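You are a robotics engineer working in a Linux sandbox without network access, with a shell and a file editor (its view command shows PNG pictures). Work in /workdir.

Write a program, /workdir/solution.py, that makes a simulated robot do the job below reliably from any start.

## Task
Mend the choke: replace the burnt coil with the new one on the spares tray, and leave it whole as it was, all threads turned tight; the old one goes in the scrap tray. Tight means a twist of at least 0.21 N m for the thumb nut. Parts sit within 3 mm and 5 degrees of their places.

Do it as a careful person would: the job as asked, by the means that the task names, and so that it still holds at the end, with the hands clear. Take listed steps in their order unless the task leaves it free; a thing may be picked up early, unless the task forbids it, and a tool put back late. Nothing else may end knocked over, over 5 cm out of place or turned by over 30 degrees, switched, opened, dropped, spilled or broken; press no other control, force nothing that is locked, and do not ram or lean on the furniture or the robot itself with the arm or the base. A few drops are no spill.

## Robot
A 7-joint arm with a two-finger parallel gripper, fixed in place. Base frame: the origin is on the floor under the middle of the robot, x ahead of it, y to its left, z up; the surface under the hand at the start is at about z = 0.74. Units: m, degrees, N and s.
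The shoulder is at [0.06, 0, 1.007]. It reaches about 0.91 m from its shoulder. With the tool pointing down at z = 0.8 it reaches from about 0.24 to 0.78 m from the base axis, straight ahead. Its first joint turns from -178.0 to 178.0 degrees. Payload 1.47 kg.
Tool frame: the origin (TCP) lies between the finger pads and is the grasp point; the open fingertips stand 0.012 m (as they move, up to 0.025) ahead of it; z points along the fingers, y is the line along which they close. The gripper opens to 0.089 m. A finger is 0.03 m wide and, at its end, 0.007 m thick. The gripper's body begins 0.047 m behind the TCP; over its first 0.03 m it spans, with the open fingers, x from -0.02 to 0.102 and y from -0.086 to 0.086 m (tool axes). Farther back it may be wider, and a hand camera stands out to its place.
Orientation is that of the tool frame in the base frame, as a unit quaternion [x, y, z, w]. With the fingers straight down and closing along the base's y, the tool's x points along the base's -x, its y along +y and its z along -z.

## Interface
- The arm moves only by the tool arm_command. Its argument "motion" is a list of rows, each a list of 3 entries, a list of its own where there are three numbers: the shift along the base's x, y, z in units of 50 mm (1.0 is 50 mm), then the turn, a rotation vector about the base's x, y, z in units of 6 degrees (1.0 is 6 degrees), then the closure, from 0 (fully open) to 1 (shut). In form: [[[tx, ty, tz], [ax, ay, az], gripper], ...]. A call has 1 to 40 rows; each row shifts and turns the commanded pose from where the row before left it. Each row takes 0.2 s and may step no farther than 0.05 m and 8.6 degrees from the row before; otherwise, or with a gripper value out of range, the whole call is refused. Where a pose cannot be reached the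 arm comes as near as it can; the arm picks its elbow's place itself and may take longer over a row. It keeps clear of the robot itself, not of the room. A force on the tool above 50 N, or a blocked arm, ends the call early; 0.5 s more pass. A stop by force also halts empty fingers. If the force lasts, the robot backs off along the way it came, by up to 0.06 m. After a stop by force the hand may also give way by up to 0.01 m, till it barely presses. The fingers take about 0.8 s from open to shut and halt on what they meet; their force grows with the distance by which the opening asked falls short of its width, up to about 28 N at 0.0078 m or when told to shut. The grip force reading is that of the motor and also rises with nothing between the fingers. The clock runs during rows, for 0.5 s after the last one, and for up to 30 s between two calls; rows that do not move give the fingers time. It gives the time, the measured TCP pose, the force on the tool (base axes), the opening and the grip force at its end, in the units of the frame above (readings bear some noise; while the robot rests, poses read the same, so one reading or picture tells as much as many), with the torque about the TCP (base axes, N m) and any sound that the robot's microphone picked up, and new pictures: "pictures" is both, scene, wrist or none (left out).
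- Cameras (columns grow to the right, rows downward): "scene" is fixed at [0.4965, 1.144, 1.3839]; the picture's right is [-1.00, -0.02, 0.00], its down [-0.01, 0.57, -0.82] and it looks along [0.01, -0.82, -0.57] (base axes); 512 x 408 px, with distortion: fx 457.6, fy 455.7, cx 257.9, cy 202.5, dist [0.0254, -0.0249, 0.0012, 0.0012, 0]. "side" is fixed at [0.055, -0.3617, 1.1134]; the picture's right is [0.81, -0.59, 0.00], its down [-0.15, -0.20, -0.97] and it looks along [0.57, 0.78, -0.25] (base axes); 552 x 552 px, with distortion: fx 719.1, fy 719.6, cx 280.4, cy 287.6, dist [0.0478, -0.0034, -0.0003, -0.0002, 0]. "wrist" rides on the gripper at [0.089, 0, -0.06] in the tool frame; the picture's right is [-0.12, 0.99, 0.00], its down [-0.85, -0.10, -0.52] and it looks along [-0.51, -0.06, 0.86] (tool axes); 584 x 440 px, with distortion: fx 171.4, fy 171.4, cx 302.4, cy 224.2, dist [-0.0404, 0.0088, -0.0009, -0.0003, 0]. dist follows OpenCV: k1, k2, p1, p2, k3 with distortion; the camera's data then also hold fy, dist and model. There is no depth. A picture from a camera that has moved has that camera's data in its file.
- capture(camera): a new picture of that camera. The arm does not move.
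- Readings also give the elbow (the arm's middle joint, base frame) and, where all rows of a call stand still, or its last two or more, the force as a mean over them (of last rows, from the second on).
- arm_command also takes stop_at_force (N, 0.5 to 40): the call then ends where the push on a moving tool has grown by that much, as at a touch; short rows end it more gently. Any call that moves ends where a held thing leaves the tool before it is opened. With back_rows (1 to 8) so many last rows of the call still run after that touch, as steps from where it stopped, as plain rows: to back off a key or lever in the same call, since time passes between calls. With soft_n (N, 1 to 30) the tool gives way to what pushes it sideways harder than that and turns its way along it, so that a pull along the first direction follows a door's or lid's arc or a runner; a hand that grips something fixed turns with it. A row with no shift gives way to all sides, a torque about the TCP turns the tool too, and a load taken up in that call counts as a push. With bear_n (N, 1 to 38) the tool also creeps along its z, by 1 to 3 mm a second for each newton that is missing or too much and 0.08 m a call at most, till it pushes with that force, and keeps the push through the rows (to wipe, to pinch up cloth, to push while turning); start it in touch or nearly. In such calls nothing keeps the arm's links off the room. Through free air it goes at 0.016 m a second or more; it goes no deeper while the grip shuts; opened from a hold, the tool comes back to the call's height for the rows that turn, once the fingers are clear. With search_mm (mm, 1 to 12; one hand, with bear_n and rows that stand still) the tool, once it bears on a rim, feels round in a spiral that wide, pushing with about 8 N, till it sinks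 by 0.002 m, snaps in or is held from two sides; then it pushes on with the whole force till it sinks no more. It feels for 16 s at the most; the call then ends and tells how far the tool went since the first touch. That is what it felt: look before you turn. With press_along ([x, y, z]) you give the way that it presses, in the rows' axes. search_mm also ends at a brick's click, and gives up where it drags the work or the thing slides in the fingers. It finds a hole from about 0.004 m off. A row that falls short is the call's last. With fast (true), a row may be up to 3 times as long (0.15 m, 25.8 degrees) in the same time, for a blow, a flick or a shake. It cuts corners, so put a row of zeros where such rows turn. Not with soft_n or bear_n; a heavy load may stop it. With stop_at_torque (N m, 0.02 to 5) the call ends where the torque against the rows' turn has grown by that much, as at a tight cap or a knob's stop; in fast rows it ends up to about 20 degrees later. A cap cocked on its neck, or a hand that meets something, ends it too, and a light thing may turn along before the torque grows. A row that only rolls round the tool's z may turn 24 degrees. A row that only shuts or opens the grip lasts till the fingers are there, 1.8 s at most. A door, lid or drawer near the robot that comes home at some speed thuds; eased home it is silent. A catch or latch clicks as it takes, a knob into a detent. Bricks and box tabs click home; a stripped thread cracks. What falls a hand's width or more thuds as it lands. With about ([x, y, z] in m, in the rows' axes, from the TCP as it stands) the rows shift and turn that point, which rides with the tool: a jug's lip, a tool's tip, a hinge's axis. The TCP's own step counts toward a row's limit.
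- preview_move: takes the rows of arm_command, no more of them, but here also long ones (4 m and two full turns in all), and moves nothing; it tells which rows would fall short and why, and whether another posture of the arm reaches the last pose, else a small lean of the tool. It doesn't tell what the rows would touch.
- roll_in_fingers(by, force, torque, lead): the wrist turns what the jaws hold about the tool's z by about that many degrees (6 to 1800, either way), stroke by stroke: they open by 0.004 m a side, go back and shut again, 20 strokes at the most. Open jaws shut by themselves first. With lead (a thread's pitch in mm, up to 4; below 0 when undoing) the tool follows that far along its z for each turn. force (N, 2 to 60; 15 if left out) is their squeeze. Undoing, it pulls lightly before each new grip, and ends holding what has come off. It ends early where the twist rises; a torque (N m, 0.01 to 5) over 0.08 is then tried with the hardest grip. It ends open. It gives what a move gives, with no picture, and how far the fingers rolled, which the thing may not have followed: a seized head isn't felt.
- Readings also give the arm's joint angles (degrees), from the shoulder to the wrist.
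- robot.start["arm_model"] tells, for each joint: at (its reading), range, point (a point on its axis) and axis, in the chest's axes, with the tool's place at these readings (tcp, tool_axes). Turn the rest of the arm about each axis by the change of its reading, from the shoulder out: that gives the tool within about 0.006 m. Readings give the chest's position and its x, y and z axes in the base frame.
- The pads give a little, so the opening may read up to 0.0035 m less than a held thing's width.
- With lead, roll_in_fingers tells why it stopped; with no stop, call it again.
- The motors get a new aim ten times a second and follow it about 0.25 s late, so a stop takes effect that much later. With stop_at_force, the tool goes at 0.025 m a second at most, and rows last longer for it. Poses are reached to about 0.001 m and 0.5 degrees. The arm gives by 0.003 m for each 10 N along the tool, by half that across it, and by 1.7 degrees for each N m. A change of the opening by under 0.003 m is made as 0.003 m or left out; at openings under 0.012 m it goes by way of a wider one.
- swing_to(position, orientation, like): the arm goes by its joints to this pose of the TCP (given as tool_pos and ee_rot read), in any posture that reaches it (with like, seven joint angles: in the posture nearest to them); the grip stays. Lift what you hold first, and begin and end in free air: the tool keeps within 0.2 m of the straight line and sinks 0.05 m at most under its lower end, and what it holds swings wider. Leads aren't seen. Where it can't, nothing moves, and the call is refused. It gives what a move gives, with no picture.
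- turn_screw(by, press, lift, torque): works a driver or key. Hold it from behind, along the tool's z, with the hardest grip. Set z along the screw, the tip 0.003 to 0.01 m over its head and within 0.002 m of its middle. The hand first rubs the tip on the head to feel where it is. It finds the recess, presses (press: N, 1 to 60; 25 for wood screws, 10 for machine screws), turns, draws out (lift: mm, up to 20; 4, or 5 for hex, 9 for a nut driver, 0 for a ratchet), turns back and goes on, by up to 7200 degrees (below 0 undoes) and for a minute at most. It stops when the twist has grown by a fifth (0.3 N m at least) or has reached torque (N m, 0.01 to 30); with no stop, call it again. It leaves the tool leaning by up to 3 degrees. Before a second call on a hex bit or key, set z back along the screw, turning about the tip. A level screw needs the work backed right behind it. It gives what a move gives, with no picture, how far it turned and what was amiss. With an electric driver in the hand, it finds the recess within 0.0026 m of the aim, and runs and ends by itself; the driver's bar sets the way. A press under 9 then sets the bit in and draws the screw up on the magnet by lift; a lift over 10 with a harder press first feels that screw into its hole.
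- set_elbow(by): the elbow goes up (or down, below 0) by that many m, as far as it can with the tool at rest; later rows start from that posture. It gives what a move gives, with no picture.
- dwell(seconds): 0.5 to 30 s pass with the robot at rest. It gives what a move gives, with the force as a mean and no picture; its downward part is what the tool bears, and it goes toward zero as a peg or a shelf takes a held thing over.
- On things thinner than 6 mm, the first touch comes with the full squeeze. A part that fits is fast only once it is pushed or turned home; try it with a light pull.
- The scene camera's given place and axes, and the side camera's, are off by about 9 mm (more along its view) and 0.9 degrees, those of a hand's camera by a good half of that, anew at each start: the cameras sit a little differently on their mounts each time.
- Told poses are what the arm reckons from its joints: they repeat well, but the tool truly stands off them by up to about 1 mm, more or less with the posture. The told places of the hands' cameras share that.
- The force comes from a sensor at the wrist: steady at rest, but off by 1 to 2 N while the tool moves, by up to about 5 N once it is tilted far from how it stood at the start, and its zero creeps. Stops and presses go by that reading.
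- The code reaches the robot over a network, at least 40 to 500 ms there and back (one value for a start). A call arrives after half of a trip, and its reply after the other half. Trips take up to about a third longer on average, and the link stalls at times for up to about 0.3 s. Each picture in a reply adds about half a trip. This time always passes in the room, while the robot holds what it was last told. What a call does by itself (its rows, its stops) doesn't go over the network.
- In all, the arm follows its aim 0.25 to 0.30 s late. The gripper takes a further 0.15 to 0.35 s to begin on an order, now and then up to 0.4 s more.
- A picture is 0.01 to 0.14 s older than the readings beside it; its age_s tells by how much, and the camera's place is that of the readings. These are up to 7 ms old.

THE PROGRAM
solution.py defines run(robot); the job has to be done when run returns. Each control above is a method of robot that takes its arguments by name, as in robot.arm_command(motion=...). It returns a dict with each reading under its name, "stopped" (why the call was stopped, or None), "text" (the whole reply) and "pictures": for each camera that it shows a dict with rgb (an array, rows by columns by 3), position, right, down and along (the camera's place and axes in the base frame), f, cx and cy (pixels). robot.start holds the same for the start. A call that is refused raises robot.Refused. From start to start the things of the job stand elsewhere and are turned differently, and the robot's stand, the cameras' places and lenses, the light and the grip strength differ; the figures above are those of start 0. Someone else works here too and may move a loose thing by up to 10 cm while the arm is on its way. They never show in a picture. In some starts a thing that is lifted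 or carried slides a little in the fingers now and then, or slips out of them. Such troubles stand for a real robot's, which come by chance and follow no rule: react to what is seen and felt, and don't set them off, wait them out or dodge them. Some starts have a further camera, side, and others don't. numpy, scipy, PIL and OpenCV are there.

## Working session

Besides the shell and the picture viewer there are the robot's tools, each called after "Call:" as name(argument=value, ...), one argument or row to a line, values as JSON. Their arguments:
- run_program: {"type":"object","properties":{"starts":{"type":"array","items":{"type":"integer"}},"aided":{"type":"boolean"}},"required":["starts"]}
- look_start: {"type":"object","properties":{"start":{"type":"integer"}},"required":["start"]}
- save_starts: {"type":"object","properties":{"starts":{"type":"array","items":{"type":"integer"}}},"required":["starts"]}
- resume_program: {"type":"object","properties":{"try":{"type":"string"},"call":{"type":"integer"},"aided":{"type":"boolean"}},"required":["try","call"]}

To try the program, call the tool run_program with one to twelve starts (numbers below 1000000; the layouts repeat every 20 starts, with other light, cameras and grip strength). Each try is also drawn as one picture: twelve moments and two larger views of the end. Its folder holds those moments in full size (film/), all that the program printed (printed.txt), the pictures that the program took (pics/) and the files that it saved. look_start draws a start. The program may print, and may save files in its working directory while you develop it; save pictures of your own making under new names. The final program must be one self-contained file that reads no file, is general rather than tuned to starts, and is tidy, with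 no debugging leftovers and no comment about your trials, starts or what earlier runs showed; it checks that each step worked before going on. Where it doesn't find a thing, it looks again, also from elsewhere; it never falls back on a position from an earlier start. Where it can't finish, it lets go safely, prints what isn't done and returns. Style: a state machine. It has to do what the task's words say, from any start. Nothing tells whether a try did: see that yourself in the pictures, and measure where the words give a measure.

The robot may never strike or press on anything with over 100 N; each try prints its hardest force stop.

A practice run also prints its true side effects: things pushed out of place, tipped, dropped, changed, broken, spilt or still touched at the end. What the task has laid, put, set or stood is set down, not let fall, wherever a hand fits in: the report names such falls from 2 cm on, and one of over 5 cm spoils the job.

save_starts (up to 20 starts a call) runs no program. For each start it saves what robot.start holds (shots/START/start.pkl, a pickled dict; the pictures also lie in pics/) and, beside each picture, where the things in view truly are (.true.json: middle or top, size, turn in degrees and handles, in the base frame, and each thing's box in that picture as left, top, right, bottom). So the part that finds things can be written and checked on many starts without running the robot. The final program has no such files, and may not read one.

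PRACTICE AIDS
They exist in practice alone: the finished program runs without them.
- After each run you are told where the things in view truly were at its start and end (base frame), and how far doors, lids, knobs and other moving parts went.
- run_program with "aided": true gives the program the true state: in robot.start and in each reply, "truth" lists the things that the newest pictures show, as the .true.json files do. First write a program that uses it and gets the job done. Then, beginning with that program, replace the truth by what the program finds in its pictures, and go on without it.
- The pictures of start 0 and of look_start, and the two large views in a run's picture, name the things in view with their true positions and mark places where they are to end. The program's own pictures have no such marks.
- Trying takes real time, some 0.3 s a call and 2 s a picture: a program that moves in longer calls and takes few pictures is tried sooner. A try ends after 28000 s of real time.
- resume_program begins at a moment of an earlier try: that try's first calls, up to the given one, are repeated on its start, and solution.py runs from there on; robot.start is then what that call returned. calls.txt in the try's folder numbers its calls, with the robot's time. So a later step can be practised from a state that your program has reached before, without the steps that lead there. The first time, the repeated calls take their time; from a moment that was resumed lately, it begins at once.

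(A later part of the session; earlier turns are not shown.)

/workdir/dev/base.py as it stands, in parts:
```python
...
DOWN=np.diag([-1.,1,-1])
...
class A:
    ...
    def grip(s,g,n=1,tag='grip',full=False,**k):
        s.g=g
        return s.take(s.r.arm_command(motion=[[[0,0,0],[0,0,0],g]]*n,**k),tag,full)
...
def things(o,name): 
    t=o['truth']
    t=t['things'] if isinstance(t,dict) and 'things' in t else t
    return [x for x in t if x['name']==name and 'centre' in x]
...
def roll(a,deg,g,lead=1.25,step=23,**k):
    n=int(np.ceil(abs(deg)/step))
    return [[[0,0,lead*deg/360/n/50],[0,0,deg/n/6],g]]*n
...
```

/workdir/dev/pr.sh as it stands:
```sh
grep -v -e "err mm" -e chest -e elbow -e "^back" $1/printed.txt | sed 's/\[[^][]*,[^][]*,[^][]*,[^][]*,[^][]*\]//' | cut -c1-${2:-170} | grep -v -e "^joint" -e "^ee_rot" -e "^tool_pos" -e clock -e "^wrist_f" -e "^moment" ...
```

```bash
cd /workdir; sh dev/pr.sh runs/009_start0 260 | sed 's/(\[0.501, 0.261, 0.748\], -48.0, 0), //' | grep -v "^go" | head -48
```

```text
start t 319.4 [0.6393 0.331  0.9199] [-123.18    0.05   -0.1 ] F [0.1, 0.3, -0.7] M [-0.04, 0.03, -0.01] w 0.0293 27.6  None
up t 320.7 [0.6408 0.3307 0.8882] [-122.61   -0.06    0.1 ] F [0.3, 0.4, -0.5] M [-0.06, 0.05, -0.01] w 0.0293 28.1  None
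    thumb nut [([0.641, 0.332, 0.869], -69.0, 0)]
search 2 0 t 324.4 [0.639  0.3308 0.8787] [-122.77   -0.1    -0.05] F [0.2, 0.3, 0.2] M [-0.06, 0.04, -0.02] w 0.0293 28.4  stopped in row 10: it sank and bears again, or is held from two sides; the commanded pose is now the measured one
{'the tool went since the first touch': [-0.0021, -0.0002, -0.0058], 'stopped in row 10': 'it sank and bears again, or is held from two sides; the commanded pose is now the measured one'}
    thumb nut [([0.639, 0.332, 0.86], -70.0, 0)]
lift t 326.2 [0.6393 0.3308 0.8902] [-122.61   -0.1    -0.06] F [0.2, 0.4, -0.7] M [-0.05, 0.04, -0.01] w 0.0293 27.7  None
up t 327.4 [0.6384 0.3327 0.8876] [-123.18   -0.1    -0.05] F [0.2, 0.2, -0.4] M [-0.03, 0.03, -0.01] w 0.0293 27.8  None
    thumb nut [([0.639, 0.333, 0.869], -70.0, 0)]
search 0 2 t 333.7 [0.6393 0.3311 0.8784] [-123.54   -0.57    0.09] F [0.2, -0.3, 0.8] M [-0.02, 0.0, 0.02] w 0.0293 28.1  stopped in row 10: it sank and bears again, or is held from two sides; the commanded pose is now the measured one
{'the tool went since the first touch': [0.0001, -0.0005, -0.0039], 'stopped in row 10': 'it sank and bears again, or is held from two sides; the commanded pose is now the measured one'}
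    thumb nut [([0.639, 0.332, 0.86], -70.0, 0)]
lift t 335.5 [0.6394 0.3315 0.8903] [-123.54   -0.72    0.13] F [0.4, 0.6, -0.6] M [-0.08, 0.07, -0.02] w 0.0293 28.1  None
up t 336.7 [0.6372 0.3289 0.8872] [-122.77    0.2     0.11] F [0.3, 0.4, -0.7] M [-0.06, 0.05, -0.01] w 0.0293 27.8  None
    thumb nut [([0.637, 0.329, 0.869], -70.0, 1)]
search -1.5 -1.5 t 341.0 [0.6385 0.3306 0.8782] [-122.77    0.2     0.11] F [1.1, 0.3, 0.5] M [-0.07, 0.03, -0.01] w 0.0293 27.7  stopped in row 10: it sank and bears again, or is held from two sides; the commanded pose is now the measured one
{'the tool went since the first touch': [0.0014, 0.0018, -0.0058], 'stopped in row 10': 'it sank and bears again, or is held from two sides; the commanded pose is now the measured one'}
    thumb nut [([0.639, 0.331, 0.86], -70.0, 0)]
lift t 342.8 [0.6389 0.3304 0.8902] [-122.77    0.2     0.11] F [0.2, 0.3, -0.6] M [-0.05, 0.04, -0.02] w 0.0293 27.6  None
up t 344.0 [0.6391 0.3318 0.8875] [-122.77    0.2     0.11] F [0.2, 0.4, -0.5] M [-0.06, 0.04, -0.02] w 0.0293 28.0  None
    thumb nut [([0.639, 0.333, 0.87], -70.0, 0)]
search 0 0 t 355.1 [0.6387 0.3307 0.878 ] [-122.36    0.47   -0.14] F [0.4, 0.1, 0.3] M [-0.02, -0.01, -0.01] w 0.0293 27.9  stopped in row 10: it sank and bears again, or is held from two sides; the commanded pose is now the measured one
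{'the tool went since the first touch': [0.0, -0.0001, -0.0001], 'stopped in row 10': 'it sank and bears again, or is held from two sides; the commanded pose is now the measured one'}
    thumb nut [([0.639, 0.332, 0.86], -70.0, 0)]
end t 357.4 [0.6386 0.3304 0.8776] [57.64  0.57 -0.08] F [0.3, 0.2, 0.0] M [-0.05, 0.05, -0.01] w 0.0293 27.7  None
    thumb nut [([0.639, 0.332, 0.86], 110.0, 0)]
grip t 362.6 [0.6385 0.3306 0.8771] [-3.55  0.34 -0.13] F [0.3, 1.1, 0.1] M [-0.09, 0.03, 0.0] w 0.0289 27.2  None
end t 365.9 [0.6388 0.3304 0.8765] [57.23  0.51  0.02] F [0.5, 0.0, 0.6] M [-0.04, 0.05, 0.02] w 0.0283 27.7  None
    thumb nut [([0.639, 0.332, 0.859], 170.0, 0)]
grip t 370.9 [0.6388 0.3307 0.8763] [-3.21  0.45 -0.13] F [0.4, 0.4, -0.1] M [-0.07, 0.07, 0.01] w 0.0289 27.9  None
end t 374.1 [0.6388 0.3305 0.8756] [57.49  0.57 -0.08] F [0.4, 0.6, 2.3] M [-0.07, 0.08, -0.01] w 0.0289 28.0  None
    thumb nut [([0.639, 0.332, 0.858], -129.0, 0)]
grip t 379.9 [0.6388 0.3305 0.8752] [-3.32  0.34 -0.12] F [0.2, 0.4, 0.0] M [-0.02, 0.03, 0.0] w 0.0293 28.1  None
end t 383.1 [0.6388 0.3307 0.8743] [57.49  0.31 -0.09] F [0.0, 0.0, 2.3] M [-0.01, 0.09, 0.0] w 0.0293 27.6  None
    thumb nut [([0.639, 0.332, 0.856], -68.0, 0)]
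grip t 388.3 [0.6391 0.3306 0.8731] [-3.32  0.34 -0.24] F [0.3, 0.3, 0.1] M [-0.05, 0.05, -0.01] w 0.0289 27.9  None
end t 391.9 [0.6389 0.3308 0.8724] [57.64  0.31 -0.09] F [0.4, 0.3, 0.1] M [-0.07, 0.11, -0.02] w 0.0289 27.4  None
    thumb nut [([0.639, 0.332, 0.855], -7.0, 0)]
grip t 396.9 [0.6387 0.3305 0.8719] [-3.44  0.45 -0.13] F [0.6, 0.5, 0.3] M [-0.08, 0.06, -0.01] w 0.0283 27.9  None
end t 405.1 [0.6388 0.3308 0.871 ] [57.39  0.57 -0.08] F [-0.4, 0.0, 0.0] M [-0.08, 0.03, -0.02] w 0.0283 28.2  None
    thumb nut [([0.639, 0.332, 0.854], 55.0, 0)]
grip t 410.3 [0.6392 0.3307 0.8727] [-3.44  0.45 -0.24] F [0.3, 0.3, 0.5] M [-0.07, 0.05, 0.01] w 0.0293 27.8  None
end t 415.5 [0.6391 0.3305 0.8717] [-175.3     0.34    0.13] F [1.0, -0.2, 0.0] M [0.01, 0.06, -0.07] w 0.0283 27.5  stopped in row 24: the torque grew by the amount asked; the commanded pose is now the measured one
    thumb nut [([0.639, 0.332, 0.854], -108.0, 0)]
grip t 416.8 [0.6391 0.3305 0.8717] [-175.18    0.22    0.12] F [1.9, 0.3, 0.1] M [-0.09, -0.06, -0.07] w 0.0283 28.3  None
small t 418.1 [0.6387 0.3304 0.8716] [-176.91    0.23    0.01] F [3.1, 0.0, 0.1] M [0.15, 0.17, -0.06] w 0.0283 27.8  None
    thumb nut [([0.639, 0.332, 0.854], -108.0, 0)]
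small t 419.6 [0.6387 0.3304 0.8716] [-178.97    0.23    0.  ] F [0.8, 0.0, 0.3] M [-0.02, 0.12, 0.09] w 0.0283 28.1  None
```

```bash
cd /workdir; cat > dev/e7.py <<'E'
def run(robot):
    a=A(robot)
    def rep(tag):
        m=[robot.arm_command(motion=[[Z,Z,1]])['moment'][2] for k in range(3)]
        d=[robot.dwell(seconds=1) for k in range(2)]
        t=things(a.o,'thumb nut')[-1]
        print(tag,round(Rot.from_matrix(a.R@DOWN).as_euler('ZYX',degrees=True)[0],1),t['yaw'],things(a.o,'choke core')[0]['yaw'],a.o['moment'][2],m,[x['moment'][2] for x in d],[(k,v) for k,v in a.o.items() if k not in robot.start],a.o['stopped'])
        return d
    a.grip(1,pictures='wrist')
    print(rep('0')[0]['text'])
    for i in range(4):
        o=robot.arm_command(motion=roll(a,1,1,0,step=1)+[[Z,Z,1]]*2,pictures='wrist'); a.o=o; a.R=Rot.from_quat(o['ee_rot']).as_matrix(); rep('undo')
    for i in range(16):
        o=robot.arm_command(motion=roll(a,-4,1,0,step=1)+[[Z,Z,1]]*2,pictures='wrist'); a.o=o; a.R=Rot.from_quat(o['ee_rot']).as_matrix(); rep('on')
E
cat dev/base.py dev/e7.py > solution.py; tail -1 runs/009_start0/calls.txt
```

```text
210 431.0 s arm_command
```

Call:
resume_program(
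  try="009_start0",
  call=210,
  aided=true,
)

```text
start 0: the program ran to its end; ended at 600 s after 126 calls; force stops 0; side effects: ck yoke is still touched; ck nut2 is still touched; picture: runs/010_start0/film.png
truly, at the start (base frame, m): choke core middle [0.608, 0.352, 0.799], turned -33.0 degrees; coil middle [0.577, 0.372, 0.797], turned -33.0 degrees; coil middle [0.493, 0.652, 0.77], turned 68.0 degrees; yoke bar middle [0.608, 0.352, 0.836], turned -33.0 degrees; thumb nut middle [0.577, 0.372, 0.854], turned -33.0 degrees; thumb nut middle [0.639, 0.332, 0.854], turned -33.0 degrees; burnt coil middle [0.639, 0.331, 0.797], turned -33.0 degrees; scrap tray top [0.566, 0.101, 0.744], turned -90.0 degrees; scrap tray middle [0.566, 0.101, 0.753], turned -90.0 degrees
truly, at the end (base frame, m): choke core middle [0.608, 0.348, 0.799], turned -36.0 degrees; coil middle [0.578, 0.37, 0.797], turned -36.0 degrees; coil middle [0.493, 0.652, 0.77], turned 68.0 degrees; yoke bar middle [0.609, 0.349, 0.836], turned -36.0 degrees; thumb nut middle [0.501, 0.261, 0.748], turned -48.0 degrees; thumb nut middle [0.637, 0.327, 0.854], turned -142.0 degrees; burnt coil middle [0.637, 0.327, 0.797], turned -36.0 degrees; scrap tray top [0.566, 0.101, 0.744], turned -90.0 degrees; scrap tray middle [0.566, 0.101, 0.753], turned -90.0 degrees; leaflet middle [0.91, 0.314, 0.873], turned -106.0 degrees; spares tray middle [0.513, 0.649, 0.746], turned -75.0 degrees
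start t 448.8 [0.637  0.3259 0.87  ] [148.06   0.76   0.14] F [0.3, -0.1, 0.0] M [0.07, -0.13, 0.32] w 0.0283 27.6 [57.9, 53.9, -48.9, 68.0, 38.7, 73.7, 43.4] None
grip t 449.6 [0.637  0.3259 0.87  ] [147.95   0.87   0.11] F [1.2, 0.3, -0.1] M [0.01, -0.03, 0.35] w 0.0283 28.1 [57.9, 54.0, -48.9, 68.0, 38.7, 73.7, 43.6] None
0 148.0 -136.0 -36.0 0.35 [0.24, 0.25, 0.13] [0.09, 0.2] [] None
clock: 453.6
tool_pos: [0.637, 0.3259, 0.87]
ee_rot: [0.961, -0.277, 0.006, 0.003]
wrist_force: [-1.0, 0.2, 0.5]
mean force: [0.12, 0.48, 0.41]
moment: [0.02, -0.12, 0.09]
grip_width: 0.0283
gripper_force: 27.9
joint angles: [57.8, 54.0, -48.9, 67.9, 38.7, 73.8, 43.7]
elbow: [0.23, 0.1969, 1.1512]
chest position: [-0.0001, 0.0002, 1.0069]
chest axes: [[1.0, 0.0, 0.0], [0.0, 1.0, 0.0], [0.0, 0.0, 1.0]]
undo 148.3 -136.0 -36.0 0.03 [0.24, 0.18, 0.18] [0.09, 0.25] [] None
undo 149.1 -136.0 -36.0 -0.13 [0.04, 0.07, 0.22] [-0.02, 0.2] [] None
undo 150.2 -136.0 -36.0 -0.11 [0.04, -0.13, 0.03] [0.05, 0.21] [] None
undo 150.9 -136.0 -36.0 -0.09 [-0.03, 0.14, -0.13] [0.05, 0.03] [] None
on 148.1 -138.0 -36.0 0.44 [0.12, 0.27, 0.09] [0.01, -0.04] [] None
on 144.1 -139.0 -36.0 0.29 [0.15, 0.31, 0.26] [0.26, 0.14] [] None
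on 139.9 -139.0 -36.0 0.25 [0.18, 0.04, 0.05] [0.02, 0.06] [] None
on 136.0 -139.0 -36.0 0.25 [0.34, 0.27, 0.05] [0.16, 0.01] [] None
on 131.7 -140.0 -36.0 0.28 [0.11, 0.26, 0.02] [0.02, 0.1] [] None
on 127.4 -140.0 -36.0 -0.08 [-0.07, 0.01, 0.09] [0.08, 0.1] [] None
on 123.7 -140.0 -36.0 0.07 [-0.08, -0.05, -0.01] [0.0, 0.01] [] None
on 119.6 -140.0 -36.0 0.07 [0.05, -0.19, -0.23] [-0.28, -0.16] [] None
on 115.4 -140.0 -36.0 -0.11 [-0.22, -0.07, -0.11] [-0.04, -0.32] [] None
on 112.0 -140.0 -36.0 0.33 [0.1, 0.03, 0.03] [0.17, 0.18] [] None
on 108.1 -140.0 -36.0 0.34 [0.29, 0.27, 0.27] [0.27, 0.24] [] None
on 104.0 -141.0 -36.0 0.32 [0.34, 0.21, 0.22] [0.22, 0.16] [] None
on 99.9 -141.0 -36.0 0.32 [0.27, 0.28, 0.21] [0.16, 0.15] [] None
on 95.9 -142.0 -36.0 0.3 [0.15, 0.15, 0.05] [0.08, 0.02] [] None
on 91.5 -142.0 -36.0 0.14 [0.05, 0.08, 0.0] [-0.05, 0.01] [] None
on 87.5 -142.0 -36.0 0.09 [-0.01, 0.02, -0.04] [-0.13, -0.09] [] None
```

```bash
cd /workdir; head -22 runs/010_start0/printed.txt | cut -c1-150
```

```text
start t 448.8 [0.637  0.3259 0.87  ] [148.06   0.76   0.14] F [0.3, -0.1, 0.0] M [0.07, -0.13, 0.32] w 0.0283 27.6 [57.9, 53.9, -48.9, 68.0, 38.7, 73.
grip t 449.6 [0.637  0.3259 0.87  ] [147.95   0.87   0.11] F [1.2, 0.3, -0.1] M [0.01, -0.03, 0.35] w 0.0283 28.1 [57.9, 54.0, -48.9, 68.0, 38.7, 73.7
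0 148.0 -136.0 -36.0 0.35 [0.24, 0.25, 0.13] [0.09, 0.2] [] None
clock: 453.6
tool_pos: [0.637, 0.3259, 0.87]
ee_rot: [0.961, -0.277, 0.006, 0.003]
wrist_force: [-1.0, 0.2, 0.5]
mean force: [0.12, 0.48, 0.41]
moment: [0.02, -0.12, 0.09]
grip_width: 0.0283
gripper_force: 27.9
joint angles: [57.8, 54.0, -48.9, 67.9, 38.7, 73.8, 43.7]
elbow: [0.23, 0.1969, 1.1512]
chest position: [-0.0001, 0.0002, 1.0069]
chest axes: [[1.0, 0.0, 0.0], [0.0, 1.0, 0.0], [0.0, 0.0, 1.0]]
undo 148.3 -136.0 -36.0 0.03 [0.24, 0.18, 0.18] [0.09, 0.25] [] None
undo 149.1 -136.0 -36.0 -0.13 [0.04, 0.07, 0.22] [-0.02, 0.2] [] None
undo 150.2 -136.0 -36.0 -0.11 [0.04, -0.13, 0.03] [0.05, 0.21] [] None
undo 150.9 -136.0 -36.0 -0.09 [-0.03, 0.14, -0.13] [0.05, 0.03] [] None
on 148.1 -138.0 -36.0 0.44 [0.12, 0.27, 0.09] [0.01, -0.04] [] None
on 144.1 -139.0 -36.0 0.29 [0.15, 0.31, 0.26] [0.26, 0.14] [] None
on 139.9 -139.0 -36.0 0.25 [0.18, 0.04, 0.05] [0.02, 0.06] [] None
```

```bash
cd /workdir; grep -e "t 3[789]" -e "t 40" runs/008_start0/printed.txt | cut -c1-200; tail -n +166 runs/010_start0/calls.txt | head -46 | paste - <(tail -n +166 runs/009_start0/calls.txt) | awk '{printf "%s:%s/%s ",$1,$2,$6}'; ls runs/010_start0/pics | head
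```

```text
back t 372.5 [0.6387 0.3308 0.883 ] [-3.09  0.23 -0.01] F [0.2, 0.4, -0.2] M [-0.06, 0.05, -0.01] w 0.0404 0.2 [43.9, 47.0, -23.9, 65.4, 18.4, 71.3, -155.9] None
grip t 373.9 [0.6388 0.3308 0.883 ] [-3.09  0.23 -0.01] F [0.2, 0.4, -0.1] M [-0.06, 0.05, -0.01] w 0.0 20.8 [43.9, 47.1, -23.9, 65.4, 18.4, 71.3, -155.9] None
end t 377.1 [0.6385 0.3319 0.8822] [57.74  0.31 -0.09] F [0.3, 0.6, 0.1] M [-0.08, 0.04, -0.01] w 0.0 20.1 [62.1, 62.9, -66.3, 62.5, 54.8, 84.0, 129.6] None
back t 381.3 [0.6389 0.3319 0.8824] [-3.09  0.34 -0.01] F [0.6, 0.5, 0.2] M [-0.07, 0.1, -0.01] w 0.04 0.1 [44.0, 47.3, -24.0, 65.0, 18.6, 71.5, -156.0] None
grip t 382.7 [0.639  0.3318 0.8825] [-3.09  0.34 -0.01] F [0.5, 0.5, 0.1] M [-0.08, 0.09, 0.0] w 0.0 22.8 [44.0, 47.3, -24.1, 65.0, 18.6, 71.5, -155.9] None
end t 385.9 [0.6387 0.3321 0.8822] [57.64  0.16 -0.05] F [0.4, 0.8, 2.7] M [-0.05, 0.05, -0.03] w 0.0 22.6 [61.9, 62.6, -65.7, 62.5, 54.3, 83.7, 129.8] None
back t 389.9 [0.6389 0.3321 0.8809] [-2.75  0.35  0.11] F [0.1, 0.2, 0.1] M [-0.04, 0.03, -0.01] w 0.04 0.1 [42.8, 47.1, -22.0, 65.1, 17.1, 71.1, -155.6] None
grip t 391.7 [0.6388 0.3319 0.8818] [-3.32  0.35  0.1 ] F [0.2, 0.9, 2.1] M [-0.04, 0.06, 0.0] w 0.0 23.1 [42.9, 47.0, -22.1, 65.2, 17.2, 71.1, -155.1] None
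end t 394.9 [0.6389 0.3313 0.882 ] [57.49  0.21 -0.15] F [-0.6, 0.7, 6.8] M [-0.08, 0.08, 0.0] w 0.0 22.6 [62.1, 63.0, -66.5, 62.6, 55.0, 83.9, 129.7] None
back t 399.9 [0.6384 0.3311 0.88  ] [-3.09  0.23  0.11] F [0.4, 0.6, 0.2] M [-0.07, 0.07, -0.01] w 0.04 0.0 [44.2, 47.3, -24.4, 65.6, 19.0, 71.0, -156.2] None
grip t 401.3 [0.6386 0.3286 0.8784] [-3.32  0.45 -0.13] F [-1.3, -3.1, 0.2] M [-0.08, 0.08, -0.01] w 0.0081 27.6 [44.2, 47.3, -24.6, 65.8, 19.0, 71.1, -156.2] None
end t 406.3 [0.6388 0.3302 0.8789] [57.64  0.3   0.17] F [-0.7, -2.3, 2.0] M [-0.08, 0.09, 0.06] w 0.0081 27.8 [61.9, 63.1, -66.3, 62.7, 55.2, 84.0, 129.4] None
166:316.0/316.0 167:317.4/317.4 168:319.4/319.4 169:320.7/320.7 170:325.8/324.4 171:327.6/326.2 172:328.8/327.4 173:335.1/333.7 174:336.9/335.5 175:338.1/336.7 176:343.9/341.0 177:345.8/342.8 178:346.9/344.0 179:365.2/355.1 180:365.3/355.2 181:367.5/357.4 182:372.2/361.4 183:373.4/362.6 184:376.6/365.9 185:380.4/369.7 186:381.8/370.9 187:385.0/374.1 188:389.4/378.1 189:391.2/379.9 190:394.8/383.1 191:398.6/387.1 192:399.8/388.3 193:403.0/391.9 194:407.6/395.7 195:408.8/396.9 196:419.0/405.1 197:422.9/408.9 198:424.3/410.3 199:433.3/415.5 200:434.5/416.8 201:435.9/418.1 202:437.3/419.6 203:438.8/421.0 204:440.2/422.4 205:441.6/423.9 206:443.1/425.3 207:444.5/426.7 208:445.9/428.2 209:447.3/429.6 210:448.8/431.0 211:449.6/ 259_wrist.json
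259_wrist.png
260_wrist.json
260_wrist.png
266_wrist.json
266_wrist.png
273_wrist.json
273_wrist.png
279_wrist.json
279_wrist.png
```

```bash
cd /workdir; cat > dev/e8.py <<'E'
def run(robot):
    a=A(robot)
    def do(tag,rows,**k):
        o=robot.arm_command(motion=rows,pictures='wrist',**k); rep(tag,o)
    def rep(tag,o):
        a.o=o; a.p=np.array(o['tool_pos']); a.R=Rot.from_quat(o['ee_rot']).as_matrix()
        t=things(o,'thumb nut')[-1]; c=things(o,'choke core')[0]
        print(tag,o['clock'],a.p,round(Rot.from_matrix(a.R@DOWN).as_euler('ZYX',degrees=True)[0],1),'nut',t['yaw']-c['yaw'],'core',c['centre'][:2],c['yaw'],o.get('mean force',o['wrist_force']),o['moment'][2],str(o['stopped'])[:40])
    do('up',[[Z,Z,.55],[[0,0,.05],Z,.55],[Z,Z,1]])
    do('undo',roll(a,50,1,step=5))
    for T in (.08,.12,.16,.2,.25,.3,.35,.4,.5):
        robot.arm_command(motion=[[Z,Z,.55],[Z,Z,1]])
        do(f'T{T}',roll(a,-40,1,0,step=2),stop_at_torque=T)
    do('undo',roll(a,90,1,step=5))
    o=robot.roll_in_fingers(by=200,lead=1.25,torque=.3,force=28); print({k:v for k,v in o.items() if k not in robot.start},o['stopped'])
    do('after',[[Z,Z,1]])
    for k in range(8): do('push',[[[0,.02,0],Z,1]]+[[Z,Z,1]]*3)
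E
cat dev/base.py dev/e8.py > solution.py
```

```text
(no output)
```

Call:
resume_program(
  try="009_start0",
  call=210,
  aided=true,
)

```text
start 0: the program ran to its end; ended at 520 s after 31 calls; force stops 0; side effects: ck nut2 is still touched; picture: runs/011_start0/film.png
truly, at the start (base frame, m): choke core middle [0.608, 0.352, 0.799], turned -33.0 degrees; coil middle [0.577, 0.372, 0.797], turned -33.0 degrees; coil middle [0.493, 0.652, 0.77], turned 68.0 degrees; yoke bar middle [0.608, 0.352, 0.836], turned -33.0 degrees; thumb nut middle [0.577, 0.372, 0.854], turned -33.0 degrees; thumb nut middle [0.639, 0.332, 0.854], turned -33.0 degrees; burnt coil middle [0.639, 0.331, 0.797], turned -33.0 degrees; scrap tray top [0.566, 0.101, 0.744], turned -90.0 degrees; scrap tray middle [0.566, 0.101, 0.753], turned -90.0 degrees
truly, at the end (base frame, m): choke core middle [0.608, 0.349, 0.8], turned -36.0 degrees; coil middle [0.578, 0.37, 0.797], turned -36.0 degrees; coil middle [0.493, 0.652, 0.77], turned 68.0 degrees; yoke bar middle [0.609, 0.349, 0.837], turned -36.0 degrees; thumb nut middle [0.501, 0.261, 0.748], turned -48.0 degrees; thumb nut middle [0.638, 0.327, 0.854], turned -135.0 degrees; burnt coil middle [0.638, 0.327, 0.797], turned -36.0 degrees; scrap tray top [0.566, 0.101, 0.744], turned -90.0 degrees; leaflet middle [0.91, 0.314, 0.873], turned -106.0 degrees; scrap tray middle [0.566, 0.101, 0.753], turned -90.0 degrees; spares tray middle [0.513, 0.649, 0.746], turned -75.0 degrees
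6371 0.3258 0.8721] -162.5 nut -56.0 core [0.608, 0.348] -36.0 [0.5, 0.5, 0.0] 0.01 None
T0.08 460.4 [0.6373 0.3256 0.8735] 171.7 nut -81.0 core [0.608, 0.348] -36.0 [1.0, 0.7, 1.0] -0.07 stopped in row 14: the torque grew by th
T0.12 463.4 [0.6372 0.3257 0.8731] 169.8 nut -83.0 core [0.608, 0.348] -36.0 [0.4, 0.5, 0.0] -0.1 stopped in row 3: the torque grew by the
T0.16 467.0 [0.6373 0.3256 0.8731] 163.4 nut -89.0 core [0.608, 0.348] -36.0 [-1.1, 0.6, 0.9] -0.22 stopped in row 4: the torque grew by the
T0.2 470.0 [0.6373 0.3256 0.8731] 163.1 nut -89.0 core [0.608, 0.348] -36.0 [-1.0, 0.6, 0.9] -0.24 stopped in row 2: the torque grew by the
T0.25 473.2 [0.6373 0.3256 0.8728] 161.8 nut -91.0 core [0.608, 0.348] -36.0 [1.2, 1.0, 0.0] -0.25 stopped in row 3: the torque grew by the
T0.3 477.3 [0.6373 0.3256 0.8728] 156.0 nut -96.0 core [0.608, 0.348] -36.0 [0.5, 1.3, 0.2] -0.23 stopped in row 4: the torque grew by the
T0.35 480.1 [0.6374 0.3256 0.8728] 155.2 nut -96.0 core [0.608, 0.348] -36.0 [1.6, 0.7, 0.0] -0.2 stopped in row 3: the torque grew by the
T0.4 483.3 [0.6375 0.3255 0.8728] 153.1 nut -98.0 core [0.608, 0.348] -36.0 [0.1, 0.5, 0.2] -0.29 stopped in row 3: the torque grew by the
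T0.5 487.3 [0.6378 0.3253 0.8724] 148.1 nut -101.0 core [0.608, 0.348] -36.0 [0.4, 0.6, 0.0] -0.09 stopped in row 4: the torque grew by the
undo 491.6 [0.6376 0.3264 0.8719] -121.8 nut -15.0 core [0.608, 0.348] -36.0 [1.2, 3.4, 0.1] -0.04 None
{'fingers rolled': 63.0, 'strokes': 3} the twist at the wrist rose to the torque asked for
after 508.5 [0.6378 0.3256 0.8714] 151.6 nut -99.0 core [0.608, 0.348] -36.0 [0.53, 0.4, 0.38] 0.19 None
push 509.9 [0.6378 0.3256 0.8713] 151.8 nut -99.0 core [0.608, 0.348] -36.0 [-0.17, -1.48, 0.68] 0.13 None
push 511.4 [0.6378 0.3257 0.8713] 151.8 nut -99.0 core [0.608, 0.348] -36.0 [-1.0, -3.48, 0.78] -0.04 None
push 512.8 [0.6378 0.3257 0.8713] 151.6 nut -99.0 core [0.608, 0.348] -36.0 [-1.85, -4.83, 1.01] 0.1 None
push 514.2 [0.6378 0.3257 0.8713] 151.6 nut -99.0 core [0.608, 0.348] -36.0 [-2.81, -6.22, 1.38] 0.18 None
push 515.6 [0.6378 0.3258 0.8713] 151.6 nut -99.0 core [0.608, 0.348] -36.0 [-3.74, -7.65, 1.65] 0.18 None
push 517.1 [0.6379 0.3259 0.8713] 151.6 nut -99.0 core [0.608, 0.348] -36.0 [-4.2, -8.74, 2.06] 0.12 None
push 518.5 [0.6381 0.3262 0.8714] 151.6 nut -99.0 core [0.608, 0.349] -36.0 [-4.5, -9.75, 2.64] 0.18 None
push 519.9 [0.6383 0.3265 0.8716] 151.5 nut -99.0 core [0.608, 0.349] -36.0 [-4.52, -10.71, 2.78] 0.21 None
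```

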